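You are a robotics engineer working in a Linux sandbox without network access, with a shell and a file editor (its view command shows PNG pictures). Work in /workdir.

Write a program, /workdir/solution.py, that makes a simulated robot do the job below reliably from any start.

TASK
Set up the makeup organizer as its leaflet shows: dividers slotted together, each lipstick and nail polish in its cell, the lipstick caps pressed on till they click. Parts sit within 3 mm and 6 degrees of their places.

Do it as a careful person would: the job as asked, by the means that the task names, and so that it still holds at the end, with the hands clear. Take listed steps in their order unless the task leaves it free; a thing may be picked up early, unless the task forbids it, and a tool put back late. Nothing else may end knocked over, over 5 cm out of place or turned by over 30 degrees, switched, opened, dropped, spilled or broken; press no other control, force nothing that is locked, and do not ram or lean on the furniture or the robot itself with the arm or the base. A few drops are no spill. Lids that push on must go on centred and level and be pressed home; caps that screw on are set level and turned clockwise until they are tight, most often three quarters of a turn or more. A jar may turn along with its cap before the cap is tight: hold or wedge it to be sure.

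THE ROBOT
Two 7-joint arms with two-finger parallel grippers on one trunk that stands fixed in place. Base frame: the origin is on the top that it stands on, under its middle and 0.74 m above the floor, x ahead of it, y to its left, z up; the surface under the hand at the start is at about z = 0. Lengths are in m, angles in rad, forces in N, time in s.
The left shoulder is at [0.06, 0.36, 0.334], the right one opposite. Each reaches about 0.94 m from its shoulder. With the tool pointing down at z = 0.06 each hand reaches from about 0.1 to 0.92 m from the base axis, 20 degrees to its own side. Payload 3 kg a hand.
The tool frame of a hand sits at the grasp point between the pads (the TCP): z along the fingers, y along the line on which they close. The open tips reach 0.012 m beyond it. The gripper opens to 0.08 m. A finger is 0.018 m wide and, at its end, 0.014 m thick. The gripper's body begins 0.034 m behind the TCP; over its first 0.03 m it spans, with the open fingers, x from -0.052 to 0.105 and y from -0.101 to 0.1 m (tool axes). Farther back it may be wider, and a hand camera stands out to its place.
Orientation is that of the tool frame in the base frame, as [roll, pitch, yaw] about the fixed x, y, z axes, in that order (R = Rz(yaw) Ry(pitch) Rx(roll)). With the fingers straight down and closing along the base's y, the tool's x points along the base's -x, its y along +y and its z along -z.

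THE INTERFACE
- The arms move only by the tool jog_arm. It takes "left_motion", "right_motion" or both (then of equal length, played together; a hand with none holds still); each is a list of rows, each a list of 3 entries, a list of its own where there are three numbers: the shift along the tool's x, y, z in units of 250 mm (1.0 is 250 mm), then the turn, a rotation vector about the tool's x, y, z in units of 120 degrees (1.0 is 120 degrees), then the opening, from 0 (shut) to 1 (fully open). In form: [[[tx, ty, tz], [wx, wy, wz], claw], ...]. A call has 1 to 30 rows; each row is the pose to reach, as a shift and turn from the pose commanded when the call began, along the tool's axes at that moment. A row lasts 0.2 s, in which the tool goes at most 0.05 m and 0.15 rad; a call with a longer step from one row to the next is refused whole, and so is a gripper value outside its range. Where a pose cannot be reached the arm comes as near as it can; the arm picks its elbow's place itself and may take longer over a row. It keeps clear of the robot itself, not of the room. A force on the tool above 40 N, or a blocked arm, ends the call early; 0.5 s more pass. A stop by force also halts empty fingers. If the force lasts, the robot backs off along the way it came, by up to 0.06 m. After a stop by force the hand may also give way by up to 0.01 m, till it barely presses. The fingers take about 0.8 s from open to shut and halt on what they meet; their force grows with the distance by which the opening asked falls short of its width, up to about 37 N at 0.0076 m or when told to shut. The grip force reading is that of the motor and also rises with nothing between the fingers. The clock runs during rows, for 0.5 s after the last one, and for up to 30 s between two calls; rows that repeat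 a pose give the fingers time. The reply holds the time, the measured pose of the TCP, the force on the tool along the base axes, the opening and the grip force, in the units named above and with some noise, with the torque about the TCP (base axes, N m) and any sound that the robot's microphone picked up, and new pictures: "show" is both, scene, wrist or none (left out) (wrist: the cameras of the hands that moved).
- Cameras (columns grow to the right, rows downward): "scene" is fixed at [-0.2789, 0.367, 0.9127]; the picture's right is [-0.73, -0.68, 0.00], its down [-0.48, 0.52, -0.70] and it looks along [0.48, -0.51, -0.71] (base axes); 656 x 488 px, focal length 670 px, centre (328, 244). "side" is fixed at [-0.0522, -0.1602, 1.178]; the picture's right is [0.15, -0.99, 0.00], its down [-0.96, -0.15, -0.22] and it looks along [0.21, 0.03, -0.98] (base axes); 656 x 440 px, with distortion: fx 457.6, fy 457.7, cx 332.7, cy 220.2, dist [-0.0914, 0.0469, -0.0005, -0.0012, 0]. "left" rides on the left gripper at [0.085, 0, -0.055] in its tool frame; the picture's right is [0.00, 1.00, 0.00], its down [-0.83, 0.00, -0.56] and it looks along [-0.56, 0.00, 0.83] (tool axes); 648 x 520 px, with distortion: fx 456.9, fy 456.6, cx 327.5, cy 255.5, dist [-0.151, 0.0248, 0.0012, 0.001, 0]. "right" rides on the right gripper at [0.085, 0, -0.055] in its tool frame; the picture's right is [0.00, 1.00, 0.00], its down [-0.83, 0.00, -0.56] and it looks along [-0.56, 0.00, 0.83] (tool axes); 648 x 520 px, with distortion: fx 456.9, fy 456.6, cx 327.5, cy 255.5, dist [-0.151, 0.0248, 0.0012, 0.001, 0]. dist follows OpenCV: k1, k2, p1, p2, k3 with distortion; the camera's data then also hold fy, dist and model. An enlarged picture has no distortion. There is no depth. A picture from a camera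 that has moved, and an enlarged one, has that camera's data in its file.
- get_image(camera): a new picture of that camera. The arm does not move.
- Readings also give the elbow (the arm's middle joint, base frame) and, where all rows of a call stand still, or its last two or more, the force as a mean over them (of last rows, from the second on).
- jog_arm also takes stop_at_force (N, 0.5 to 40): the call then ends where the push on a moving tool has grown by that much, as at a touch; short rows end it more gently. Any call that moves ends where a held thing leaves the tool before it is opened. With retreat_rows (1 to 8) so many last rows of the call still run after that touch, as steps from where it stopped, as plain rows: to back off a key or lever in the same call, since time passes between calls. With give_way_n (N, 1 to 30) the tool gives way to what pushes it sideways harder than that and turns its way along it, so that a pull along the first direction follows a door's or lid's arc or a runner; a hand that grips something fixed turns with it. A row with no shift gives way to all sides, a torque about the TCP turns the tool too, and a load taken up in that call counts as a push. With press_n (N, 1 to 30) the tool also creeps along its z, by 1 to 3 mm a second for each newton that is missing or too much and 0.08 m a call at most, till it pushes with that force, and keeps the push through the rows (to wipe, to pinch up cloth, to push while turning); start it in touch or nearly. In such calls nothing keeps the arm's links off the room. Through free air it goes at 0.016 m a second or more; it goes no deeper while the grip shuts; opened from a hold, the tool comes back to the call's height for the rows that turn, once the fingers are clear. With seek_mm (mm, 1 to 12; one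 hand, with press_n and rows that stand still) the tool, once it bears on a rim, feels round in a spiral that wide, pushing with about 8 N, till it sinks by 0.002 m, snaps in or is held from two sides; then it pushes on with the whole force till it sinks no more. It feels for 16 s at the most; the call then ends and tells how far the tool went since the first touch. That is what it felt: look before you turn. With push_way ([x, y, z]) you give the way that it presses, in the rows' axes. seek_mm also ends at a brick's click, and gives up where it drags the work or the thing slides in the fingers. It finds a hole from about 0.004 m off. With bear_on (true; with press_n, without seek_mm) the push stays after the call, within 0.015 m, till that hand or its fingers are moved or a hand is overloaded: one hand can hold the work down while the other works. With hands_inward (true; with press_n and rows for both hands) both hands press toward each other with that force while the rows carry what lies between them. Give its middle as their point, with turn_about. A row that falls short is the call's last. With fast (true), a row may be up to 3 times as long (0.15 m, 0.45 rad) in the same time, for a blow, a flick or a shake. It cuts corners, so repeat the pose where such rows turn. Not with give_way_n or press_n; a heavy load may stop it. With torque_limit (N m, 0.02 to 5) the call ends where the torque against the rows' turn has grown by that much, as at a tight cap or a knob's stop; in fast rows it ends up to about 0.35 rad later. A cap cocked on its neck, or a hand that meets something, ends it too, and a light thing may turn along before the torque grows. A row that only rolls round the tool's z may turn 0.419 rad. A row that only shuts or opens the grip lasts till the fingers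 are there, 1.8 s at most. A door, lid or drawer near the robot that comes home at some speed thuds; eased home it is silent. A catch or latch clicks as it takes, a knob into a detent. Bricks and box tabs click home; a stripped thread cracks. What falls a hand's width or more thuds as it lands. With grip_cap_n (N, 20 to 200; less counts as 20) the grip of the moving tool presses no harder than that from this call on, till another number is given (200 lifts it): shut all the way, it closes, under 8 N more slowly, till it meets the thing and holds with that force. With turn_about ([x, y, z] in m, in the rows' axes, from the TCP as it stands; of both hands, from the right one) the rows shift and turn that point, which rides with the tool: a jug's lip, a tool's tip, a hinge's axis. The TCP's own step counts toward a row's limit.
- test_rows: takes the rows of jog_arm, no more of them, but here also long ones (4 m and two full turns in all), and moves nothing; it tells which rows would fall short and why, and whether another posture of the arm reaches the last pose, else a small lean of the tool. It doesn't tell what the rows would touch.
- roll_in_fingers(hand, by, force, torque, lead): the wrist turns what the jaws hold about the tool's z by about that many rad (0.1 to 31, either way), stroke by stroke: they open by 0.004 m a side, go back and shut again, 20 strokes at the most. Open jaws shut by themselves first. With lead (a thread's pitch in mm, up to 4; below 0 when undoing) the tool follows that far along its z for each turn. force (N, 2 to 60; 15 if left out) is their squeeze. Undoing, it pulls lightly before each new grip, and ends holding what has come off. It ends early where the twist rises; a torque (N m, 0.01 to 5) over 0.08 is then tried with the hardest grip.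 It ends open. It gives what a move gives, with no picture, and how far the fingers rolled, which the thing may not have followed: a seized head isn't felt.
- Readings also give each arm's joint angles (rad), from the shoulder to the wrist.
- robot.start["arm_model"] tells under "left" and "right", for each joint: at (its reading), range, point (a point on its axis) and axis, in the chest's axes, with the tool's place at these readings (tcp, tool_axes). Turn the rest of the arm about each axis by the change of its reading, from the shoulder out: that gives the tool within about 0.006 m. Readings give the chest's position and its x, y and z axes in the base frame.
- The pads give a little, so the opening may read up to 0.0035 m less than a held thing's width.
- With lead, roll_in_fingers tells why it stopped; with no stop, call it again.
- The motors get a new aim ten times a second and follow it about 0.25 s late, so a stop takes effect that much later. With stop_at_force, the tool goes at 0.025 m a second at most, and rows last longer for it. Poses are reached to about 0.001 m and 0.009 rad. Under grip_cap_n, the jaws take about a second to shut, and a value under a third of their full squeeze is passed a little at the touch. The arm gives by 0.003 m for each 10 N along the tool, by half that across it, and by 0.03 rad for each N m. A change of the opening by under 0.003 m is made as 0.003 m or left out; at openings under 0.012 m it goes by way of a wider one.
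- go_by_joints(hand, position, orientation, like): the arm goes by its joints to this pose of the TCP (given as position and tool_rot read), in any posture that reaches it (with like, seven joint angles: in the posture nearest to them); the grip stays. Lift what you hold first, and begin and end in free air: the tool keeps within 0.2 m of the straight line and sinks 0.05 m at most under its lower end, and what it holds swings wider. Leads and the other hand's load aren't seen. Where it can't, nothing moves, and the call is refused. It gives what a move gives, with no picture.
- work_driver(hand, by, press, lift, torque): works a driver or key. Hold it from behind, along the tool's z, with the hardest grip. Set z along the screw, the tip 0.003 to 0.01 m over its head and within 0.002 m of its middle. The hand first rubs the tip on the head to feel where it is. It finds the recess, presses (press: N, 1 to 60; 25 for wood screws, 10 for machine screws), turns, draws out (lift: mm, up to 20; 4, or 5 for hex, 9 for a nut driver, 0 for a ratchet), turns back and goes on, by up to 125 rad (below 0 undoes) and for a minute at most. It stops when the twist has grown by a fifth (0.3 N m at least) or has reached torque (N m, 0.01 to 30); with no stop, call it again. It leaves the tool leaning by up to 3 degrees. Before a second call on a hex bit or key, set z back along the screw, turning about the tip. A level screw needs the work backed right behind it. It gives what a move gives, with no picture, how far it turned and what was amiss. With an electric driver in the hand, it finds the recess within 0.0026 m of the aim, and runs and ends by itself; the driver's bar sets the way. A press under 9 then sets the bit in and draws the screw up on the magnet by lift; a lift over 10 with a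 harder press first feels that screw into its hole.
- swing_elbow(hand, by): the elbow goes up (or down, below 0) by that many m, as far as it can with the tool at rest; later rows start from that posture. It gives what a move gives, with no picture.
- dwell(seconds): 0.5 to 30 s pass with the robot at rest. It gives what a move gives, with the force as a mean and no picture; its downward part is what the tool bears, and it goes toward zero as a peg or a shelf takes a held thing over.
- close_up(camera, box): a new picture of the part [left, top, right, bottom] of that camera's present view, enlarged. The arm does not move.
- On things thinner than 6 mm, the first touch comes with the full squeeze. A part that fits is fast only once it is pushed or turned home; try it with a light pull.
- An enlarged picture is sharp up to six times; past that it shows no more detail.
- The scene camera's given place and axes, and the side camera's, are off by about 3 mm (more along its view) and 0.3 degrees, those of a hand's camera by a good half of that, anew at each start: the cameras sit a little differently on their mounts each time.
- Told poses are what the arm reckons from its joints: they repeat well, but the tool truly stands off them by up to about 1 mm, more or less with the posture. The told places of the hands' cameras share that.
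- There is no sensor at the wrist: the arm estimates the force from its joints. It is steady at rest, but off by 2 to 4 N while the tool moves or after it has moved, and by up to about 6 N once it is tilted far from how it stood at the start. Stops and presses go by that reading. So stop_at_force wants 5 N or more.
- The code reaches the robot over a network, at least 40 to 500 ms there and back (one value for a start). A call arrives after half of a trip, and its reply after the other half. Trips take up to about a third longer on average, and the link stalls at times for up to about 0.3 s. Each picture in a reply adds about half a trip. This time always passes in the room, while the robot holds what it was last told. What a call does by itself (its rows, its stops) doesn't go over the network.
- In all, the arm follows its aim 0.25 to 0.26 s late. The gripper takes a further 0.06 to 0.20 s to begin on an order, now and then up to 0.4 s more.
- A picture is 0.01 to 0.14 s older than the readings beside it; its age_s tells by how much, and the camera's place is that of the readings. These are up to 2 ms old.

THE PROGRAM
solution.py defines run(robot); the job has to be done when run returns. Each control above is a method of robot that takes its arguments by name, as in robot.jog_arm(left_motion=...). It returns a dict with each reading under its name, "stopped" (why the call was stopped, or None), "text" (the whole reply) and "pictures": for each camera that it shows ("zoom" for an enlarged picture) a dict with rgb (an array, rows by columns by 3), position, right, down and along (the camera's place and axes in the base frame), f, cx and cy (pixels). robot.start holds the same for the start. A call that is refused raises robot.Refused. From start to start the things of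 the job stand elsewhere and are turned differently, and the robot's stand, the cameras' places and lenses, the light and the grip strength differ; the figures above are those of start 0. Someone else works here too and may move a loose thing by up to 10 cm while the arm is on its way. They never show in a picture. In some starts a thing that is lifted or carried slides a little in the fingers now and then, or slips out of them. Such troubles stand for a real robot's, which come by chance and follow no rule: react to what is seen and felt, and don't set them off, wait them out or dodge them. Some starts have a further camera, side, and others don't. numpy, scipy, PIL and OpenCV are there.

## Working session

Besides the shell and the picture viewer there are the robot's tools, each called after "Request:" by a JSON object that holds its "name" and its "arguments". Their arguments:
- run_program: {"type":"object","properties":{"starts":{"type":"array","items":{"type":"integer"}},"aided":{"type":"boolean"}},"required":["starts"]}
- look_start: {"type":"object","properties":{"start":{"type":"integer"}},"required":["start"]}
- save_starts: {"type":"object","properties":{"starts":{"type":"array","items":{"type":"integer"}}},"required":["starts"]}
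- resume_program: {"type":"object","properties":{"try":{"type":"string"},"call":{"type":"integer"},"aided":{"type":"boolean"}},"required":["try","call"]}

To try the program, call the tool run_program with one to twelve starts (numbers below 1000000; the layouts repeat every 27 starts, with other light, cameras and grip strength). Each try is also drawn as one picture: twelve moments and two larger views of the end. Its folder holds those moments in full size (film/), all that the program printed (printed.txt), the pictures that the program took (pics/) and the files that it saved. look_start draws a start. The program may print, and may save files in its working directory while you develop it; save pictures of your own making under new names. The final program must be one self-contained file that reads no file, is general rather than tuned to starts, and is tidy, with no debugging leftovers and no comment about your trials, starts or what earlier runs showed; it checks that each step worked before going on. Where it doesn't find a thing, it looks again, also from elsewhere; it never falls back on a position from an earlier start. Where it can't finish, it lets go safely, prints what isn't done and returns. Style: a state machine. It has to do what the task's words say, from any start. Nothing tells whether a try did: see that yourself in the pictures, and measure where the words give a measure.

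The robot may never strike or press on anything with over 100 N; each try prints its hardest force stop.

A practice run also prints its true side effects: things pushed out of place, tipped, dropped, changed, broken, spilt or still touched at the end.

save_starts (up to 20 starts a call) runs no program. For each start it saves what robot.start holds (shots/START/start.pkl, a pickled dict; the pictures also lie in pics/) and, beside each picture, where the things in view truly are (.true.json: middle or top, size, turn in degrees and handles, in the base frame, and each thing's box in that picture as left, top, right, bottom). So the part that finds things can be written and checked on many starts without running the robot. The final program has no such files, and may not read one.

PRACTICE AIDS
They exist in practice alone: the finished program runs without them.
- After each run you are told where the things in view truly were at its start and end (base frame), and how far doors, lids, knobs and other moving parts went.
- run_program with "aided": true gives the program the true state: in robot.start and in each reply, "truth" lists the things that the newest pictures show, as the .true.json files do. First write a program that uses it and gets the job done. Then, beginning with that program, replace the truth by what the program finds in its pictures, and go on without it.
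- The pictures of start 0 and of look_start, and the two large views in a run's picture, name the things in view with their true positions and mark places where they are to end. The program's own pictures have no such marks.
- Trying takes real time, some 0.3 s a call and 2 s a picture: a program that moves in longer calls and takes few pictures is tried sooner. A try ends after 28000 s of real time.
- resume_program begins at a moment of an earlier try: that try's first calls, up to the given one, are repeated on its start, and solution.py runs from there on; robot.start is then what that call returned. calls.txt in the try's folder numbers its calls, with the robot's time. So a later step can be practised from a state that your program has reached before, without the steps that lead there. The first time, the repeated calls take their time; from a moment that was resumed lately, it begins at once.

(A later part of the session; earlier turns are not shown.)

```bash
cd /workdir/dev; cat dbg.py; cat sm; cat /workdir/tmp/mc.txt | tail -60
```

```text
# ---- dev only
import pickle, time as _time, os, sys as _sys, builtins as _b, traceback as _tb
np.set_printoptions(precision=3, suppress=True, linewidth=200)
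_LOG=open('log.txt','w',buffering=1); _T0=_time.time()
def log(*a): _b.print(*a,file=_LOG)
def print(*a): log('>>',*a); (_b.print(*a) if str(a[0]).startswith(('setback','not done','END')) else None)
def short(r): return ' | '.join(l for l in r['text'].split('\n') if not l.startswith(('left_','right_','chest','time','left joints','right joints','truth','stops so far')))[:260]
def _mm(v): return '['+' '.join('%.1f'%(x*1e3) for x in v)+']'
def _tw(t): return _mm(t[:3])+'('+' '.join('%.2f'%(x/DEG) for x in t[3:])+')'
class Spy:
    def __init__(s, robot):
        s.r=robot; s.start=robot.start; s.Refused=robot.Refused; s.n=0; s.last=robot.start; s.truth=robot.start.get('truth'); s.tag=''; s.pic=None
    def __getattr__(s, name):
        def f(**kw):
            s.flush()
            try: r=getattr(s.r,name)(**kw)
            except s.Refused as e:
                log('  REFUSED',name,e); raise
            s.n+=1
            if r.get('truth'): s.truth=r['truth']
            if 'time' in r and name not in('get_image','close_up'):
                s.last=r
                h=kw.get('hand') or ('left' if 'left_motion' in kw else 'right')
                extra=short(r)
                if extra or r['stopped'] or (name=='jog_arm' and s.tag not in('survey','calibrate')):
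                    log('    #%d %.1f %s %s p%s F%s gap %.1f/%.0f %s'%(s.n,r['time'],name[:3],h[0],_mm(r[h+'_position']),r[h+'_ft_force'],r[h+'_finger_gap']*1e3,r[h+'_grasp_force'],extra))
            for c,p in r.get('pictures',{}).items():
                d={k:v for k,v in p.items() if k!='rgb'}
                d['png']=cv2.imencode('.png',p['rgb'][:,:,::-1])[1]
                d['camera']=kw.get('camera');d['truth']=r.get('truth');d['tag']=s.tag
                d['state']={k:v for k,v in s.last.items() if k.startswith(('left_','right_'))}
                d['n']=s.n; d['before']=s.model(); s.pic=d; log('    #%d picture'%s.n)
            return r
        return f
    def model(s):
        J=s.job; A=J.all; idx=lambda b: None if b is None else b.name if isinstance(b,Arm) else A.index(b); cp=lambda m: None if m is None else m.copy()
        return dict(things=[(idx(t.base),cp(t.local),dict(mouth=t.mouth_known,kind=t.kind,hold=cp(t.hold),last_seen=cp(t.last_seen),gone=t not in J.table.things)) for t in A],
            arms={a.name:(a.mount_error.copy(),a.mat_tint,a.held_gap,a.opening) for a in J.driver.arms},
            job=dict(place=J.place and J.places.index(J.place),arm=J.arm and J.arm.name,grasp=J.grasp and tuple(J.grasp._replace(thing=idx(J.grasp.thing))),
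                     target=J.target and (J.target.cost,J.target.arm.name,J.target.pose,J.target.joints),aims={a.name:a.aim for a in J.driver.arms},cal={a.name:a.calibrated for a in J.driver.arms}))
    def flush(s):
        if s.pic: s.pic['after']=s.model(); pickle.dump(s.pic,open('p%04d.pkl'%s.pic['n'],'wb')); s.pic=None
def _vs_truth(th):
    c=[t for t in (SPY.truth or []) if t['name']==(th.name.replace('capped ','') if th.kind!=TRAY else 'makeup organizer')]
    if not c or th.pose is None: return ''
    mid=th.middle if th.kind!=CAPPED else apply(th.pose,(0,0,0.0325)); t=min(c,key=lambda t:norm(mid-t['centre']))
    return ' vs truth %s tilt %.0f/%s'%(_mm(mid-t['centre']),math.acos(min(1,th.pose[2,2]))/DEG,t.get('tilt'))
_lose=Thing.lose
def _lose2(s): log('      LOST',s.name); _lose(s)
Thing.lose=_lose2
_find=Table.find
def _find2(s,t,v):
    r=_find(s,t,v)
    if r and SPY.tag!='survey': log('      FOUND',t.name,_mm(t.middle),'up',t.pose[2,:3],_vs_truth(t))
    return r
Table.find=_find2
class Stop(BaseException): pass
def _wrap(name):
    f=getattr(Job,name)
    def g(s):
        SPY.tag=name
        log('%s #%d [%.0fs] %s'%(name.upper(),SPY.n,SPY.last['time'],'%s %s tilt %.0f'%(s.grasp.thing.name,s.arm.name,tilt(s.target.pose)/DEG) if name in('approach','insert','set_down') else ''))
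        SPY.flush(); pickle.dump(dict(state=name,model=SPY.model(),readings={k:v for k,v in SPY.last.items() if k.startswith(('left_','right_'))},start={k:v for k,v in SPY.start.items() if k in('arm_model','chest position')}),open('s%04d.pkl'%SPY.n,'wb'))
        HOOK(s,name)
        return f(s)
    g.__name__=name; setattr(Job,name,g)
for _n in STATES if 'STATES' in globals() else 'survey calibrate search choose approach take carry insert set_down check press recover finish inspect examine give_up'.split():
    if hasattr(Job,_n): _wrap(_n)
def HOOK(job,name):
    if job.setbacks.total()>=LIMIT: raise Stop
LIMIT=12; RESUME=None
def _load(T,A,arms,m):
    for n,a in arms.items(): a.mount_error,a.mat_tint,a.held_gap,a.opening=m['arms'][n]
    for t,(b,l,c) in zip(A,m['things']):
        t.base=None if b is None else arms[b] if isinstance(b,str) else A[b]; t.local=l
        if isinstance(b,str): arms[b].load=t
        if isinstance(c,dict):
            t.become(c['kind']); t.mouth_known=c.get('mouth',False); t.hold=c['hold']; t.last_seen=c['last_seen']
            if c['gone']: T.parts.remove(t)
def _resume(J,R):
    m=R['model']; arms={a.name:a for a in J.driver.arms}; _load(J.table,J.all,arms,m); j=m['job']
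    J.place=None if j['place'] is None else J.places[j['place']]; J.arm=arms.get(j['arm'])
    if j['grasp']: J.grasp=Grasp(*j['grasp']); J.grasp=J.grasp._replace(thing=J.all[J.grasp.thing])
    if j['target']: t=j['target']; J.target=Reach(t[0],arms[t[1]],t[2],t[3])
    for n,a in arms.items(): a.aim=j['aims'][n]; a.calibrated=j['cal'][n]
    J.survey=getattr(J,R['state'])
_mh=Table.measure_held
def _mh2(s,th,v):
    global QUIET
    h=th.hold; QUIET=True; r=_mh(s,th,v); QUIET=False; t=twist_between(np.eye(4),th.local@inverse(h))
    log('      held %s s=%.2f %s%s%s'%(th.name,r,_tw(t),_vs_truth(th),' SLIP'*(th.hold is not h))); return r
Table.measure_held=_mh2
_me=Table.measure
def _me2(s,th,vs):
    p=th.pose; m=th.middle; r=_me(s,th,vs)
    if vs and SPY.tag not in('survey','calibrate') and _sys._getframe(1).f_code.co_name!='settle':
        log('      fit %s s=%.2f d%s(%.1f)%s'%(th.name,r,_mm(th.middle-m),Rotation.from_matrix(th.pose[:3,:3]@p[:3,:3].T).as_rotvec()[2]/DEG,_vs_truth(th)))
    return r
Table.measure=_me2
_cal=calibrate
def calibrate(arm,views,table):
    r=_cal(arm,views,table); log('      cal',arm.name,len(views),'%.2f'%(r*1e3),_tw(twist_between(np.eye(4),arm.mount_error))); return r
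_gbj=Driver.go_by_joints
def _gbj2(s,arm,j):
    r=_gbj(s,arm,j)
    if not r: log('      go_by_joints missed',arm.name,j,arm.joints-j,s.reply['stopped'])
    return r
Driver.go_by_joints=_gbj2
def run(robot):
    global SPY
    SPY=Spy(robot)
    if RESUME: SPY.start={**SPY.start,**RESUME['start']}; SPY.n=RESUME['n']
    job=SPY.job=Job(SPY); job.all=job.table.things
    if RESUME: _resume(job,RESUME)
    try: job.run()
    except Stop: print('END stopped by dev hook')
    except Exception: log(_tb.format_exc()); print('END crash',_tb.format_exc()[-300:])
    SPY.flush(); print('END t=%.0f real=%.0f setbacks=%d'%(SPY.last['time'],_time.time()-_T0,job.setbacks.total()))
    log('FINAL',[(pl.name,[round(x,1) for x in np.array(pl.miss(pl.occupant()))/(MM,DEG)]) for pl in job.places if pl.occupant()])
#!/bin/bash
# sm RUN : one-line story of each run that matches
for d in /workdir/runs/$1*; do echo "== $(basename $d): $(grep "^APPROACH\|^SET_DOWN\|^SEARCH\|^HAND\|>>\|LOST\|FOUND\|SLIP\|missed\|REFUSED" $d/log.txt | sed 's/^APPROACH #\([0-9]*\) [^ ]* /\n#\1 /; s/>> inserted .* left /in /; s/>> setback: the /!!/; s/>> //; s/^ *//; s/ tilt / /; s/ vs truth//; s/lipstick/lip/g; s/nail polish/pol/g; s/lip cap/cap/g; s/ did not go in//; s/held //; s/SET_DOWN #\([0-9]*\) [^ ]*/SD\1/; s/ divider//g; s/pressed \(-*[0-9]*\.[0-9]\)[0-9]*/pr \1/; s/ right / R/; s/ left / L/' | tr '\n' '|' | sed 's/||/; /g' | cut -c1-${2:-2500})"; done
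12 018_start4 nail polish 0 [ 0.363 -0.279] OK 11s ['l polish r w17 c1.2/1.2 u2.0 up1 (4s)']
13 018_start8 nail polish 0 [ 0.422 -0.328] OK 23s ['l polish r w17 c0.7/1.1 u2.0 up1 (17s)']
14 018_start9 nail polish 0 [ 0.34  -0.242] OK 6s ['l polish l w17 c1.7/0.4 u2.0 up0 (5s)']
15 018_start10 nail polish 0 [ 0.192 -0.328] FAIL 0s ['no way to take the purple nail polish']
16 018_start1 nail polish 0 [ 0.414 -0.032] OK 24s ['l polish l w17 c1.1/1.2 u2.0 up1 (22s)']
17 018_start5 nail polish 0 [ 0.278 -0.562] OK 11s ['l polish r w17 c1.5/1.2 u2.0 up1 (4s)']
18 018_start4 lipstick 0 [ 0.56  -0.604] OK 11s []
19 018_start8 lipstick 0 [ 0.24  -0.368] OK 23s ['lipstick r w18 c4.4/0.4 u2.0 up0 (15s)']
20 018_start9 lipstick 0 [ 0.345 -0.357] OK 48s ['EARLY/CLEAR l polish l w17 c0.5/0.1 u2.0 up1 (19s)', 'lipstick l w18 c2.3/1.1 u2.0 up0 (14s)']
21 018_start10 lipstick 0 [ 0.37  -0.136] OK 45s ['EARLY/CLEAR tick cap r w24 c2.1/0.3 u2.0 up0 (16s)', 'lipstick l w24 c1.9/0.2 u2.0 up0 (13s)']
22 018_start1 lipstick 0 [ 0.312 -0.056] OK 21s ['EARLY/CLEAR tick cap l w35 c3.8/2.1 u2.0 up0 (8s)', 'EARLY/CLEAR l polish l w17 c0.2/0.5 u2.0 up1 (9s)']
23 018_start5 lipstick 0 [ 0.194 -0.473] FAIL 42s ['EARLY/CLEAR l polish r w17 c1.4/0.5 u2.0 up1 (5s)', 'EARLY/CLEAR lipstick l w18 c0.3/1.1 u2.0 up1 (16s)', 'EARLY/CLEAR tick cap l w24 c2.1/1.8 u2.0 up0 (10s)', 'no way to take the red lipstick']
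24 018_start4 lipstick cap 0 [ 0.445 -0.519] OK 1s []
25 018_start8 lipstick cap 0 [0.172 0.05 ] OK 5s ['tick cap r w24 c2.6/0.7 u2.0 up0 (4s)']
26 018_start9 lipstick cap 0 [ 0.405 -0.339] OK 1s []
27 018_start10 lipstick cap 0 [ 0.085 -0.088] OK 5s ['tick cap l w35 c3.2/0.4 u2.0 up0 (5s)']
28 018_start1 lipstick cap 2 [ 0.4   -0.504] FAIL 4s ['EARLY/CLEAR l polish r w17 c0.2/0.4 u2.0 up1 (3s)', 'no way to take the lipstick cap']
29 018_start5 lipstick cap 0 [0.409 0.021] OK 2s ['tick cap r w24 c1.7/1.3 u2.0 up0 (2s)']
30 018_start4 lipstick cap 0 [ 0.224 -0.494] OK 1s []
31 018_start8 lipstick cap 0 [ 0.141 -0.052] OK 2s ['tick cap l w35 c2.9/0.0 u2.0 up0 (1s)']
32 018_start9 lipstick cap 0 [ 0.341 -0.477] OK 2s ['tick cap r w24 c2.4/0.6 u2.0 up0 (1s)']
33 018_start10 lipstick cap 0 [ 0.39  -0.498] OK 1s []
34 018_start1 lipstick cap 2 [ 0.244 -0.286] FAIL 6s ['no way to take the lipstick cap']
35 018_start5 lipstick cap 0 [ 0.433 -0.046] OK 5s ['tick cap l w24 c1.6/2.2 u2.0 up0 (2s)']
36 018_start4 nail polish 0 [ 0.174 -0.182] OK 13s ['l polish l w17 c2.1/1.2 u2.0 up1 (6s)']
37 018_start8 nail polish 0 [0.365 0.1  ] FAIL 0s ['no way to take the red nail polish']
38 018_start9 nail polish 0 [ 0.504 -0.028] FAIL 0s ['no way to take the red nail polish']
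39 018_start10 nail polish 0 [ 0.305 -0.323] OK 26s ['l polish l w17 c2.7/0.8 u1.0 up-0 (13s)', 'l polish r w17 c1.1/1.2 u2.0 up1 (11s)']
40 018_start1 nail polish 0 [ 0.388 -0.017] OK 17s ['l polish l w17 c1.3/1.2 u2.0 up1 (15s)']
41 018_start5 nail polish 0 [ 0.316 -0.439] OK 35s ['l polish r w17 c4.8/1.8 u1.0 up0 (10s)', 'l polish l w17 c0.6/0.9 u1.0 up0 (12s)', 'l polish r w17 c1.1/1.2 u2.0 up1 (6s)']
42 018_start4 lipstick 0 [ 0.449 -0.252] OK 19s ['lipstick l w18 c2.2/0.3 u2.0 up0 (9s)']
43 018_start8 lipstick 0 [ 0.279 -0.324] OK 26s ['lipstick l w18 c2.4/1.1 u2.0 up0 (17s)']
44 018_start9 lipstick 0 [ 0.351 -0.494] OK 14s ['lipstick r w18 c2.3/0.5 u2.0 up0 (8s)']
45 018_start10 lipstick 0 [ 0.413 -0.204] OK 37s ['EARLY/CLEAR tick cap r w24 c2.1/0.3 u2.0 up0 (13s)', 'lipstick l w18 c0.5/1.2 u2.0 up0 (12s)']
46 018_start1 lipstick 0 [ 0.2   -0.236] FAIL 25s ['EARLY/CLEAR tick cap r w35 c4.4/0.5 u2.0 up0 (6s)', 'EARLY/CLEAR tick cap l w35 c3.8/0.8 u2.0 up0 (10s)', 'no way to take the orange lipstick']
47 018_start5 lipstick 0 [ 0.185 -0.372] FAIL 34s ['EARLY/CLEAR l polish l w17 c2.0/0.5 u2.0 up1 (5s)', 'EARLY/CLEAR lipstick l w18 c0.3/1.1 u2.0 up1 (13s)', 'EARLY/CLEAR tick cap l w24 c2.1/1.8 u2.0 up0 (9s)', 'no way to take the red lipstick']
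48 018_start4 lipstick cap 0 [ 0.337 -0.463] OK 1s ['tick cap 5.2']
49 018_start8 lipstick cap 0 [ 0.305 -0.363] OK 3s ['tick cap r w35 c5.4/0.6 u2.0 up0 (1s)']
50 018_start9 lipstick cap 1 [ 0.198 -0.315] OK 2s []
51 018_start10 lipstick cap 0 [ 0.252 -0.013] OK 42s ['EARLY/CLEAR l polish r w17 c0.2/1.1 u2.0 up1 (7s)', 'tick cap r w24 c2.7/1.5 u0.0 up-0 (24s)', 'tick cap r w24 c5.1/0.7 u2.0 up-0 (10s)', 'tick cap 4.2']
52 018_start1 lipstick cap 0 [ 0.065 -0.094] OK 4s ['tick cap l w35 c4.2/0.3 u2.0 up0 (2s)']
53 018_start5 lipstick cap 1 [0.461 0.057] OK 1s []
54 018_start4 lipstick cap 0 [ 0.581 -0.531] OK 5s ['tick cap r w24 c1.6/0.5 u2.0 up0 (4s)']
55 018_start8 lipstick cap 2 [ 0.487 -0.09 ] FAIL 3s ['no way to take the lipstick cap']
56 018_start9 lipstick cap 0 [ 0.288 -0.276] OK 3s ['tick cap l w24 c2.3/0.1 u2.0 up0 (2s)']
57 018_start10 lipstick cap 0 [ 0.133 -0.126] OK 9s ['tick cap l w24 c2.3/1.3 u2.0 up0 (7s)']
58 018_start1 lipstick cap 2 [ 0.339 -0.578] FAIL 2s ['no way to take the lipstick cap']
59 018_start5 lipstick cap 1 [ 0.419 -0.049] OK 2s []
60 018_start4 nail polish 0 [ 0.553 -0.456] OK 1s ['l polish r w17 c1.6/0.6 u2.0 up0 (1s)']
61 018_start8 nail polish 0 [ 0.218 -0.234] FAIL 0s ['no way to take the pink nail polish']
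62 018_start9 nail polish 0 [ 0.319 -0.347] OK 33s ['l polish l w17 c2.7/0.8 u1.0 up0 (17s)', 'l polish r w17 c1.3/1.2 u2.0 up1 (14s)']
63 018_start10 nail polish 0 [ 0.161 -0.169] OK 16s ['l polish l w17 c0.7/1.3 u2.0 up1 (14s)']
64 018_start1 nail polish 0 [ 0.341 -0.026] FAIL 611s ['l polish l w17 c0.4/0.2 u1.0 up0 (18s)', 'l polish r w17 c0.3/0.2 u1.0 up0 (16s)', 'l polish r w17 c0.3/0.2 u1.0 up0 (16s)', 'l polish r w17 c0.3/0.2 u1.0 up0 (15s)', 'l polish r w17 c0.3/0.2 u1.0 up0 (13s)', 'l polish r w17 c0.3/0.2 u1.0 up0 (14s)', 'l polish r w17 c0.3/0.2 u1.0 up0 (16s)', 'l polish r w17 c0.3/0.2 u1.0 up0 (14s)', 'l polish r w17 c0.3/0.2 u1.0 up0 (15s)', 'l polish r w17 c0.3/0.2 u1.0 up0 (25s)', 'l polish r w17 c0.3/0.2 u1.0 up0 (20s)', 'l polish r w17 c0.3/0.2 u1.0 up0 (19s)', 'l polish r w17 c0.3/0.2 u1.0 up0 (22s)', 'l polish r w17 c0.3/0.2 u1.0 up0 (17s)', 'l polish r w17 c0.3/0.2 u1.0 up0 (13s)', 'l polish r w17 c0.3/0.2 u1.0 up0 (12s)', 'l polish r w17 c0.3/0.2 u1.0 up0 (15s)', 'l polish r w17 c0.3/0.2 u1.0 up0 (13s)', 'l polish r w17 c0.3/0.2 u1.0 up0 (14s)', 'l polish r w17 c0.3/0.2 u1.0 up0 (16s)', 'l polish r w17 c0.3/0.2 u1.0 up0 (15s)', 'l polish r w17 c0.3/0.2 u1.0 up0 (17s)', 'l polish r w17 c0.3/0.2 u1.0 up0 (14s)', 'l polish r w17 c0.3/0.2 u1.0 up0 (17s)', 'l polish r w17 c0.3/0.2 u1.0 up0 (15s)', 'l polish r w17 c0.3/0.2 u1.0 up0 (17s)', 'l polish r w17 c0.3/0.2 u1.0 up0 (15s)', 'l polish r w17 c0.3/0.2 u1.0 up0 (16s)', 'l polish r w17 c0.3/0.2 u1.0 up0 (14s)', 'l polish r w17 c0.3/0.2 u1.0 up0 (14s)', 'l polish r w17 c0.3/0.2 u1.0 up0 (13s)', 'l polish r w17 c0.3/0.2 u1.0 up0 (14s)', 'l polish r w17 c0.3/0.2 u1.0 up0 (13s)', 'l polish r w17 c0.3/0.2 u1.0 up0 (13s)', 'l polish r w17 c0.3/0.2 u1.0 up0 (13s)', 'l polish r w17 c0.3/0.2 u1.0 up0 (13s)', 'l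 polish r w17 c0.3/0.2 u1.0 up0 (13s)', 'l polish r w17 c0.3/0.2 u1.0 up0 (12s)', 'l polish r w17 c0.3/0.2 u1.0 up0 (12s)', 'l polish r w17 c0.3/0.2 u1.0 up0 (14s)', 'endless']
65 018_start5 nail polish 0 [ 0.454 -0.526] OK 2s ['EARLY/CLEAR l polish r w17 c0.2/0.5 u2.0 up1 (1s)']
66 018_start4 lipstick 0 [ 0.479 -0.601] OK 6s []
67 018_start8 lipstick 0 [0.384 0.043] OK 12s ['lipstick l w18 c2.3/0.5 u2.0 up0 (7s)']
68 018_start9 lipstick 0 [ 0.353 -0.278] OK 8s []
69 018_start10 lipstick 0 [ 0.211 -0.356] OK 39s ['EARLY/CLEAR tick cap l w24 c1.9/0.3 u2.0 up0 (13s)', 'lipstick r w24 c6.9/0.4 u2.0 up0 (15s)']
70 018_start1 lipstick 0 [ 0.265 -0.259] OK 25s ['EARLY/CLEAR tick cap l w35 c3.8/2.1 u2.0 up0 (8s)', 'lipstick l w24 c2.4/0.7 u2.0 up0 (9s)']
71 018_start5 lipstick 0 [ 0.117 -0.076] OK 13s ['EARLY/CLEAR tick cap l w24 c2.1/1.5 u2.0 up0 (4s)', 'lipstick l w24 c3.0/0.5 u2.0 up0 (4s)']
```

```bash
cd /workdir/dev; ./sm '019_start1' 2200 | cut -c1-2200 | head -40; du -sh /workdir/runs; df -h /workdir | tail -1
```

```text
== 019_start1: |#78 long L0|in 0.5; #116 short L0|short s=0.78 [-0.4 -0.0 -0.2](-0.08 0.02 0.04) [0.2 0.1 0.2] 0/0 SLIP|in 17.8|!!short|short s=0.83 [0.3 0.0 -0.0](0.10 -0.26 -0.03) [0.6 0.0 0.0] 0/0 SLIP|in 22.2|!!short|in 0.1; #182 short R12|in 0.9; #223 short R12|in 0.5; #259 cap L0|SD284 cap L0|cap s=0.70 [-1.1 -0.0 0.7](-0.11 -3.19 0.01) [0.3 1.8 0.1] 90/90 SLIP; #293 red lip R38|in 0.6; #332 pink lip L25|in 0.1; #368 orange lip L0|in 0.1; #398 purple lip L0|in 0.3; #446 cap R46|in 9.7|pr 1.2 True; #502 cap R12|SD523 cap R12; #532 cap R38|in 19.1|!!cap|in 18.5|!!cap|in 18.3|!!cap|in 19.5|!!cap|in 19.5|!!cap|in 17.7|!!cap|in 19.4|!!cap|SD641 cap R38; #650 cap R38|in 19.6|!!cap|SD681 cap R38; #704 cap R38|in 19.5|!!cap|SD741 cap R38; #764 cap R38|in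 19.4|!!cap|END stopped by dev hook|END t=1624 real=1911 setbacks=12|
== 019_start12: |#80 long R0|in 0.0; #123 short R0|short s=0.86 [-0.0 -0.1 1.8](0.00 -5.87 -0.02) [0.1 0.7 -4.1] 6/0 SLIP|in -3.5|!!short|in 6.1|!!short|short s=0.73 [1.8 0.3 4.2](-0.00 -5.91 -0.13) [-0.6 1.1 -16.0] 6/20 SLIP|in -1.3|!!short|short s=0.72 [0.2 -0.1 -0.4](0.04 -3.27 -0.18) [-0.8 0.7 -16.9] 4/25 SLIP|in -1.3; #216 short R0|in 0.2; #252 short R0|in -0.1; #288 red lip R0|in -0.2; #318 pink lip L12|in 6.3|!!pink lip|in 6.0|!!pink lip|in 6.0|!!pink lip|in 6.0|!!pink lip|in 6.0|!!pink lip|in 5.2|!!pink lip|in 6.2|!!pink lip|SD441 pink lip L12; #450 pink lip R0|in -0.0; #485 orange lip R0|in 0.5; #518 purple lip L12|in 0.3; #564 cap L46|in 10.1|pr -0.0 True; #613 cap L38|cap s=0.84 [0.6 0.3 0.3](-0.49 -2.88 -0.45) [0.3 -0.8 -0.7] 3/0 SLIP|in 10.2|pr 0.6 True; #666 cap L0|SD687 cap L0; #696 cap R38|in 9.7|pr -0.3 True; #748 cap L25|SD769 cap L25; #778 cap R38|in 19.0|!!cap|SD816 cap R38; #838 cap R46|in 10.0|pr -0.5 True; #890 red pol L25|red pol s=0.66 [0.5 0.1 -1.3](-0.41 0.42 -0.12) [0.3 -1.7 0.2] 0/0 SLIP|in 1.3; #931 pink pol R38|in 1.7; #982 orange pol R12|in 0.2; #1018 purple pol R12|in -0.1|setback: no way to take the short|END stopped by dev hook|END t=1895 real=2344 setbacks=12|
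== 019_start13: |#60 long R0|in 0.6; #102 short L12|in 0.4; #140 short L12|in 0.3; #174 short L12|in 0.7; #208 red lip L0|in 0.4; #239 pink lip R46|in 0.7; #276 orange lip L0|in -0.2; #311 purple lip L12|in -0.1; #361 cap R46|in 10.4|pr 0.7 True; #413 cap R46|in 10.0|pr 0.3 True; #463 cap R12|SD480 cap R12; #489 cap L38|in 10.1|pr -0.4 True; #545 cap L0|cap s=0.86 [-2.8 0.0 2.7](0.37 -0.31 -0.02) [32.4 -152.6 31.9] 90/0 SLIP|SD563 cap L1; #572 cap R38|in 18.7|!!cap|SD609 cap R38; #635 cap R38|in 18.8|!!cap|SD668 cap R38; #694 cap R38|in 19.1|!!cap|SD727 cap R38; #753 cap R38|SD770 cap R38; #779 cap R38|in 18.7|!!cap|SD811 cap R38; #837 purple lip L12|in 0.2; #871 cap R38|in 10.0|pr -0.1 True; #923 red pol L0|red pol s=0.78 [1.2 0.2 -1.3](-0.01 -0.96 -1.31) [-0.9 0.4 0.4] 1/0 SLIP|in 0.1; #959 pink pol L0|in 0.7; #996 orange pol R12|in 0.4; #1031 purple pol L12|in 0.4|END t=2041 real=2275 setbacks=4|
== 019_start14: |#72 long R0|long s=0.72 [-2.0 0.2 0.4](-0.01 1.12 -0.04) [-0.4 2.1 -2.8] 1/0 SLIP|in -0.3; #114 short R0|in 0.2; #151 short R0|in 0.3; #187 short R0|in 0.4; #223 red lip L0|in -0.1; #258 pink lip R0|in 0.1; #293 orange lip L25|in -0.1; #333 purple lip L12|in 0.1; #383 cap R52|in 10.5|pr 0.2 True; #435 cap R38|in 10.0|pr 0.6 True; #489 cap L0|SD511 cap L0; #520 cap R38|in 10.1|pr 0.5 True; #574 red pol R0|SD590 red pol R0; #599 cap L0|SD620 cap L0|cap s=0.74 [-3.1 0.1 2.6](-0.20 -10.42 0.02) [128.1 -64.7 31.5] 90/0 SLIP; #629 cap R38|in 10.3|pr 0.3 True; #682 red pol L0|in 0.2; #719 pink pol L0|in 0.1; #750 orange pol R38|in 0.4; #785 purple pol R52|SD807 purple pol R52; #816 purple pol R0|in 0.2; #856 orange capped lip R0|in 0.5|END t=1418 real=1733 setbacks=0|
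== 019_start15: |#74 long R0|in -0.0; #116 short L0|short s=0.92 [0.4 0.0 0.6](0.04 -2.18 -0.07) [-0.4 -0.4 -0.5] 2/2 SLIP|in 0.6; #154 short L0|in 0.2; #189 short L12|in 0.5; #224 red lip L0|in -0.3; #255 pink lip L0|in -0.1; #285 orange lip R25|in 0.5; #321 purple lip L0|in -0.0|REFUSED go_by_joints it found no way there; nothing moved|go_by_joints missed L[ 1.43   0.049 -0.011  2.281  0.237  0.625 -0.773] [-0.051  0.009  0.051  0.002  0.009 -0.009 -0.011] None; #376 cap L25|SD401 cap L25; #410 cap R38|in 9.7|pr -0.2 True; #466 purple pol L12|SD491 purple pol L12; #500 cap L12|LOST cap|!!cap is not where it was|SEARCH #510 [895s] |FOUND cap [272.8 -165.4 11.9] up [-1. -0.  0.]  [0.8 -0.4 -0.1] 90/90; #523 purple pol L0|SD540 purple pol L0; #549 cap L46|in 10.2|pr 0.0 True|setback: no way to take the cap|setback: no way to take the cap|setback: no way to take the cap|setback: no way to take the cap|setback: no way to take the cap|setback: no way to take the cap|setback: no way to take the cap|setback: no way to take the cap|setback: no way to take the cap|setback: no way to take the cap|setback: no way to take the cap|END stopped by dev hook|END t=1051 real=1333 setbacks=12|
== 019_start16: |#67 long L0|in 0.3; #104 short R12|short s=0.93 [0.2 0.1 -0.5](-0.00 0.24 0.03) [-0.9 -0.1 -0.4] 0/0 SLIP|in 18.5|!!short|in 22.2|!!short|in 0.2; #175 short R12|short s=0.81 [-0.3 0.1 -0.2](0.09 0.26 -0.02) [-0.5 0.7 -0.6] 0/0 SLIP|in 18.3|!!short|in 0.6; #225 short R0|in 0.2; #261 red lip L0|in 0.3; #296 pink lip L0|in 0.2; #327 orange lip R25|in 0.5; #362 purple lip R12|in 0.1; #417 cap R46|in 19.4|!!cap|in 18.6|!!cap|in 10.2|pr 0.8 True; #498 cap L12|LOST cap|FOUND cap [337.7 29.0 11.7] up [-1.  0.  0.]  [-0.3 -0.0 -0.3] 90/90|setback: things near the cap have moved; #511 cap L12|SD528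 cap L12; #537 cap R38|in 9.8|pr 0.7 True; #593 cap L25|SD609 cap L25; #618 cap L38|in 10.7|pr 0.3 True; #670 cap L25|SD690 cap L25; #699 cap R38|cap s=0.82 [-0.0 0.0 0.6](-0.19 0.95 -0.24) [192.4 75.3 33.0] 91/0 SLIP|in 9.9|pr -0.1 True; #754 red pol L12|in 0.8; #791 pink pol L0|in 0.1; #824 orange pol L0|in 0.3; #855 purple pol L0|in 0.1|END t=1777 real=2085 setbacks=6|
== 019_start17: |#69 long R0|in 0.3; #111 short R0|in 0.2; #145 short R0|short s=0.90 [0.4 -0.2 0.0](-0.03 -0.06 0.00) [-0.9 0.1 -0.1] 0/0 SLIP|in 0.4; #180 short R0|short s=0.87 [0.0 -0.2 -0.1](0.04 -0.45 -0.00) [-0.4 0.4 -0.2] 0/0 SLIP|in 17.7|!!short|in 22.3|!!short|in 0.1; #245 cap L25|SD273 cap L0; #282 red lip L0|in 0.2; #316 pink lip L0|in 0.2; #346 orange lip L12|!!hand met something above the orange lip; #355 orange lip L12|!!hand met something above the orange lip; #363 orange lip L12|!!hand met something above the orange lip; #371 orange lip L25|in -0.1; #404 purple lip L0|in -0.1; #458 cap R46|in 9.9|pr 0.4 True; #513 cap R46|in 10.2|pr 0.4 True; #571 cap L12|setback: things near the cap have moved; #580 pink pol L0|SD599 pink pol L0; #608 cap L25|SD630 cap L0; #639 cap L38|in 9.9|pr 0.2 True|setback: no way to take the cap|setback: no way to take the cap|setback: no way to take the cap|setback: no way to take the cap|setback: no way to take the cap|setback: no way to take the cap|END stopped by dev hook|END t=1108 real=1468 setbacks=12|
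== 019_start18: |#75 long R0|in 0.4; #117 short R0|short s=0.90 [0.4 0.3 2.2](-0.01 -6.10 0.09) [-0.3 0.8 -4.5] 6/0 SLIP|in -3.9|!!short|short s=0.81 [-2.5 0.3 -0.5](0.04 3.97 -0.22) [-0.6 2.2 -3.3] 4/6 SLIP|in 7.4|!!short|SD173 short R2|short s=0.79 [2.0 0.1 -0.6](0.08 -0.22 -0.18) [-0.1 -0.0 -0.8] 0/0 SLIP; #182 short R0|short s=0.83 [0.8 0.5 1.1](-0.00 -5.70 -0.09) [0.2 0.0 -3.6] 6/0 SLIP|in -2.8|!!short|short s=0.74 [-1.0 0.1 -1.0](-0.03 5.71 -0.02) [-0.1 -0.2 -0.7] 0/0 SLIP|in 22.1|!!short|short s=0.84 [1.8 0.1 -0.2](0.00 -2.88 -0.18) [0.0 -1.6 -1.4] 3/0 SLIP|in -0.8; #252 short R0|in 21.7|!!short|in 22.6|!!short|short s=0.85 [0.8 0.5 0.5](-0.00 -3.80 -0.04) [0.3 -0.7 -2.2] 4/0 SLIP|in -1.4; #316 short R25|short s=0.82 [-1.4 0.4 4.1](-0.01 -9.97 -0.02) [-0.2 1.4 -1.1] 10/0 SLIP|in -0.6|!!short|short s=0.75 [-2.2 0.2 -1.1](0.12 10.04 -0.18) [-0.3 0.7 -4.3] 0/0 SLIP|in -2.6; #370 red lip R0|in -0.2; #403 pink lip L25|in -0.1; #442 orange lip R0|in 0.2; #475 cap L12|SD496 cap L12; #505 purple lip R0|in 0.5; #563 cap R46|in 10.2|pr 1.0 True; #618 cap R38|LOST cap|FOUND cap [303.9 -391.7 11.6] up [-1.    -0.     0.001]  [-0.1 -0.7 -0.4] 90/90|setback: things near the cap have moved; #637 cap R46|in 20.4|!!cap|in 20.1|!!cap|in 19.0|!!cap|in 10.2|pr 1.1 True; #732 cap L0|SD753 cap L0; #762 cap L46|in 9.8|pr -0.1 True; #814 cap L25|SD836 cap L25; #845 cap L46|in 9.9|pr -0.3 True; #899 red pol R52|LOST orange pol|FOUND orange pol [397.5 78.7 35.2] up [-0.001 -0.001  1.   ]  [0.5 -0.3 -0.8] 0/0|in -0.4; #932 pink pol L12|in -0.2; #969 orange pol R0|in 0.8; #1005 purple pol R0|in -0.2|END t=1722 real=2225 setbacks=11|
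6.3G	/workdir/runs
/dev/vda        252G  7.9G   74G  10% /
```

```bash
cd /workdir/runs/019_start1; awk '/^APPROACH #532/,/^APPROACH #650/' log.txt | grep -v "picture\|^CHOOSE\|^RECOVER" | cut -c1-190 | head -90
```

```text
APPROACH #532 [1102s] lipstick cap right tilt 38
    #533 1107.2 jog r p[383.2 29.5 100.1] F[0.6, -0.3, 0.9] gap 41.8/0 
      fit lipstick cap s=0.89 d[0.3 0.3 0.1](0.2) vs truth [0.5 0.7 -0.2] tilt 90/90
      fit lipstick cap s=0.86 d[-0.1 0.2 0.2](-0.1) vs truth [0.4 0.8 0.0] tilt 90/90
    #537 1111.9 jog r p[382.6 31.4 102.3] F[2.4, -0.2, 0.7] gap 41.8/0 
    #538 1116.3 jog r p[383.4 31.8 52.6] F[0.8, 0.3, 2.2] gap 41.8/0 
      fit lipstick cap s=0.89 d[-0.7 -0.4 -0.4](0.1) vs truth [-0.2 0.5 -0.4] tilt 90/90
      fit lipstick cap s=0.87 d[0.1 0.1 0.1](-0.1) vs truth [-0.1 0.5 -0.3] tilt 90/90
    #541 1119.2 jog r p[382.3 30.9 52.8] F[1.2, 0.0, 2.5] gap 41.8/0 
TAKE #541 [1119s] 
    #542 1122.5 jog r p[382.4 31.1 17.3] F[2.8, 0.7, 2.0] gap 41.8/0 
    #543 1124.4 jog r p[382.6 31.0 17.7] F[2.7, -0.7, 2.3] gap 23.0/45 
    #544 1127.3 jog r p[382.6 31.1 47.9] F[0.0, 0.1, 0.3] gap 23.0/45 
    #545 1129.1 jog r p[382.3 31.0 102.5] F[0.3, 1.0, 0.6] gap 23.0/45 
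CARRY #545 [1129s] 
      held lipstick cap s=0.84 [0.1 -0.1 0.0](0.11 -0.13 0.17) vs truth [-0.3 0.1 -0.5] tilt 90/89
INSERT #549 [1138s] lipstick cap right tilt 52
      fit tray s=0.10 d[-2.9 -4.1 -0.2](-0.3) vs truth [-1.9 -4.7 -0.4] tilt 0/0
      held lipstick cap s=0.88 [0.1 -0.1 0.0](0.18 -0.12 0.27) vs truth [-1.3 0.3 -0.3] tilt 0/0
      fit pink lipstick s=0.73 d[-0.0 1.9 -0.1](-0.0) vs truth [1.1 2.1 -0.4] tilt 0/0
    #552 1140.6 jog r p[214.4 -145.6 168.6] F[1.5, 1.6, 0.1] gap 23.0/45 
    #553 1145.8 jog r p[213.7 -145.3 107.5] F[0.4, 0.8, 0.9] gap 23.0/45 
      fit tray s=0.76 d[-0.7 0.4 -1.1](-0.4) vs truth [0.3 -0.3 -1.4] tilt 0/0
      held lipstick cap s=0.82 [-0.0 -0.1 0.2](0.22 -0.11 0.27) vs truth [-1.4 0.2 -0.5] tilt 0/0
      fit pink lipstick s=0.74 d[0.9 -0.4 1.1](0.0) vs truth [1.3 2.3 -0.3] tilt 0/0
    #556 1148.9 jog r p[213.8 -145.1 105.9] F[-0.6, 0.7, 2.1] gap 23.0/45 
    #557 1153.2 jog r p[214.7 -145.5 92.6] F[0.4, 0.6, 4.0] gap 23.0/45 stopped in row 16 (right hand): the force on the tool changed by as much as was asked; the commanded pose now lies on 
>> inserted lipstick cap left 19.1
>> setback: the lipstick cap did not go in
    #558 1156.1 jog r p[214.6 -145.2 122.9] F[-0.6, -0.5, 1.1] gap 23.0/45 
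    #559 1157.8 jog r p[214.7 -145.5 178.1] F[0.4, 2.2, -0.5] gap 23.0/46 
CARRY #559 [1158s] 
      held lipstick cap s=0.89 [0.1 -0.1 0.0](0.21 -0.12 0.28) vs truth [-0.2 0.2 0.1] tilt 0/0
INSERT #562 [1161s] lipstick cap right tilt 52
      fit tray s=0.17 d[0.1 -4.3 0.8](0.8) vs truth [0.3 -4.6 -0.5] tilt 0/0
      held lipstick cap s=0.87 [0.1 -0.1 0.0](0.22 -0.12 0.28) vs truth [-0.3 0.4 -0.4] tilt 0/1
      fit pink lipstick s=0.79 d[-0.7 -0.7 -1.0](0.0) vs truth [0.5 1.6 -1.3] tilt 0/0
    #565 1163.7 jog r p[213.6 -146.1 169.0] F[2.0, -0.2, 2.0] gap 23.0/45 
    #566 1168.8 jog r p[213.9 -146.3 106.8] F[1.2, 1.9, 1.7] gap 23.0/45 
      fit tray s=0.77 d[0.2 -0.2 -0.1](-0.0) vs truth [0.4 -0.4 -1.5] tilt 0/0
      held lipstick cap s=0.84 [-0.1 -0.1 0.3](0.22 -0.10 0.19) vs truth [-0.3 0.2 -0.2] tilt 0/0
      fit pink lipstick s=0.74 d[0.8 0.7 0.9](-0.0) vs truth [1.5 2.1 -0.5] tilt 0/0
    #569 1171.7 jog r p[213.8 -146.1 105.7] F[1.6, 2.2, 2.1] gap 23.0/45 
    #570 1176.0 jog r p[213.9 -146.2 91.8] F[-0.2, 0.4, 1.6] gap 23.0/45 stopped in row 16 (right hand): the force on the tool changed by as much as was asked; the commanded pose now lies on
>> inserted lipstick cap left 18.5
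>> setback: the lipstick cap did not go in
    #571 1179.0 jog r p[213.8 -146.1 121.7] F[1.3, 0.1, 0.1] gap 23.0/45 
    #572 1180.8 jog r p[213.7 -146.2 176.8] F[0.6, -0.1, 1.4] gap 23.0/45 
CARRY #572 [1181s] 
      held lipstick cap s=0.89 [0.1 -0.1 0.0](0.23 -0.12 0.28) vs truth [-0.2 0.5 -0.1] tilt 0/0
INSERT #575 [1184s] lipstick cap right tilt 52
      fit tray s=0.33 d[1.2 -1.9 0.9](-2.4) vs truth [1.6 -2.3 -0.6] tilt 0/0
      held lipstick cap s=0.88 [0.1 -0.1 0.0](0.24 -0.12 0.28) vs truth [-1.0 0.3 -0.8] tilt 0/0
      fit pink lipstick s=0.92 d[-1.0 -0.5 -0.9](0.0) vs truth [0.4 1.6 -1.4] tilt 0/0
    #578 1186.5 jog r p[213.7 -146.3 168.4] F[1.7, 0.0, 1.3] gap 23.0/45 
    #579 1191.7 jog r p[213.3 -145.9 106.7] F[1.5, 1.2, 1.6] gap 23.0/46 
      fit tray s=0.77 d[-0.2 0.2 -0.1](-0.0) vs truth [0.3 -0.2 -1.5] tilt 0/0
      held lipstick cap s=0.83 [-0.1 -0.1 0.3](0.24 -0.10 0.21) vs truth [-0.9 0.6 -0.3] tilt 0/0
      fit pink lipstick s=0.72 d[-0.5 -0.5 0.7](-0.0) vs truth [-0.2 1.3 -0.8] tilt 0/0
    #582 1195.0 jog r p[213.5 -145.9 105.2] F[1.3, 0.4, 2.2] gap 23.0/46 
    #583 1199.3 jog r p[213.2 -146.0 91.3] F[0.9, -0.3, 4.6] gap 23.0/45 stopped in row 17 (right hand): the force on the tool changed by as much as was asked; the commanded pose now lies on
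>> inserted lipstick cap left 18.3
>> setback: the lipstick cap did not go in
    #584 1202.2 jog r p[213.6 -145.9 121.4] F[0.8, 0.2, 1.0] gap 23.0/45 
    #585 1203.9 jog r p[213.3 -145.7 176.4] F[0.7, 0.5, 2.3] gap 23.0/45 
CARRY #585 [1204s] 
      held lipstick cap s=0.89 [0.1 -0.1 0.0](0.26 -0.12 0.29) vs truth [-0.7 1.0 -0.5] tilt 0/1
INSERT #588 [1207s] lipstick cap right tilt 52
      fit tray s=0.12 d[-3.8 1.3 1.0](-0.6) vs truth [-3.5 1.1 -0.5] tilt 0/0
      held lipstick cap s=0.87 [0.1 -0.1 0.0](0.26 -0.12 0.28) vs truth [-0.7 0.2 -0.2] tilt 0/1
      fit pink lipstick s=0.72 d[0.4 0.1 -0.8](0.0) vs truth [0.2 0.4 -1.5] tilt 0/0
    #591 1209.7 jog r p[213.4 -146.8 167.9] F[0.3, -0.3, 2.5] gap 23.0/45 
    #592 1214.8 jog r p[213.7 -146.2 106.1] F[2.1, 0.2, 3.8] gap 23.0/45 
      fit tray s=0.79 d[0.3 -0.0 -0.0](0.0) vs truth [0.6 -0.2 -1.5] tilt 0/0
      held lipstick cap s=0.84 [-0.0 -0.1 0.2](0.27 -0.10 0.24) vs truth [-0.5 0.3 -0.8] tilt 0/1
      fit pink lipstick s=0.74 d[1.4 1.2 1.0](-0.0) vs truth [1.9 1.5 -0.5] tilt 0/0
    #595 1218.1 jog r p[214.9 -144.3 105.2] F[1.3, 0.3, 2.0] gap 23.0/45 
    #596 1222.4 jog r p[215.2 -144.4 92.7] F[1.9, -0.6, 2.5] gap 23.0/45 stopped in row 16 (right hand): the force on the tool changed by as much as was asked; the commanded pose now lies on
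>> inserted lipstick cap left 19.5
>> setback: the lipstick cap did not go in
    #597 1225.4 jog r p[214.8 -144.5 122.3] F[2.7, -0.7, 0.6] gap 23.0/45 
    #598 1227.2 jog r p[214.6 -144.6 177.4] F[2.2, 0.4, 2.2] gap 23.0/45 
CARRY #598 [1227s] 
      held lipstick cap s=0.90 [0.1 -0.2 0.0](0.28 -0.12 0.30) vs truth [-0.4 0.1 -0.5] tilt 0/1
INSERT #601 [1230s] lipstick cap right tilt 52
      fit tray s=0.34 d[0.7 -2.1 1.0](-2.2) vs truth [1.3 -2.3 -0.6] tilt 0/0
      held lipstick cap s=0.87 [0.1 -0.1 0.0](0.28 -0.12 0.29) vs truth [-0.4 0.3 -0.7] tilt 0/1
      fit pink lipstick s=0.93 d[-1.7 -1.2 -0.9](-0.0) vs truth [0.2 0.3 -1.5] tilt 0/0
    #604 1233.2 jog r p[213.4 -146.1 168.5] F[0.3, 0.3, 1.2] gap 23.0/45 
    #605 1238.3 jog r p[213.4 -146.6 106.7] F[1.8, -0.1, 1.6] gap 23.0/45 
```

```bash
cd /workdir/dev; export OMP_NUM_THREADS=1; cat show.py; cat off.py; ./py show.py 019_start1 550 551 554 555
```

```text
from lib import *
import sys
_d=open('/workdir/dev/dbg.py').read(); exec(_d[_d.index('def _load'):_d.index('def _resume')])
def restore(p,which='after'):
    arms=mkarms(); m=p[which]; T=Table()
    _load(T,T.things,arms,m)
    return T,mkview(p,arms),arms
def getpic(run,n):
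    p=pickle.load(open(glob.glob('/workdir/runs/%s/p%04d.pkl'%(run,int(n)))[0],'rb')); p['rgb']=cv2.imdecode(p['png'],1)[:,:,::-1].copy(); return p
if __name__=='__main__':
    ims=[];labs=[]; run=sys.argv[1]
    for a in sys.argv[2:]:
        if '_' in a: run=a; continue
        a=a.split(':'); n=a[0].rstrip('br'); p=getpic(run,n); T,v,arms=restore(p,'before' if 'b' in a[0] else 'after')
        box=tuple(map(int,a[1].split(','))) if len(a)>1 else (0,0,648,520)
        ims.append(overlay(v,[] if 'r' in a[0] else [t for t in T.known() if t.kind!=LEAFLET],box=box,k=700/(box[2]-box[0]))); labs.append(a[0]+' '+p['tag'])
    mont(ims,'/workdir/tmp/m.png',min(len(ims),2 if len(ims)<5 else 3),1 if len(ims)<5 else 0.75,labs)
from t20 import *
from show import _load
_d=open('/workdir/dev/dbg.py').read(); exec(_d[_d.index('def _resume'):_d.index('_mh=Table')])
class Fake:
    Refused=KeyError
    def __init__(s,st): s.start={**START,**st}
def job_at(run,n):
    d=glob.glob('/workdir/runs/%s'%run)[0]
    R=pickle.load(open(d+'/s%04d.pkl'%n,'rb'))
    st=R.get('readings') or getpic(run,max(k for k in allpics(run) if k<=n))['state']
    J=Job(Fake({**st,**R['start']})); J.all=J.table.things; _resume(J,R); return J
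def topview(J,f='/workdir/tmp/m.png',extra=()):
    im=np.full((1000,900,3),255,np.uint8); px=lambda p:(int(450-p[1]*1000*0.55+-100),int(900-p[0]*1000*1.1))
    px=lambda p:(int(380-p[1]*600),int(800-p[0]*600))
    for b in TRUNK: cv2.circle(im,px(b),int(b[3]*600),(200,200,200),1)
    for a in J.driver.arms:
        for b in a.balls(): cv2.circle(im,px(b),int(b[3]*600),(230,200,200),1)
    for t in J.table.known():
        for p in t.skin: cv2.circle(im,px(p),1,(0,0,0),-1)
    cv2.imwrite(f,im)
```

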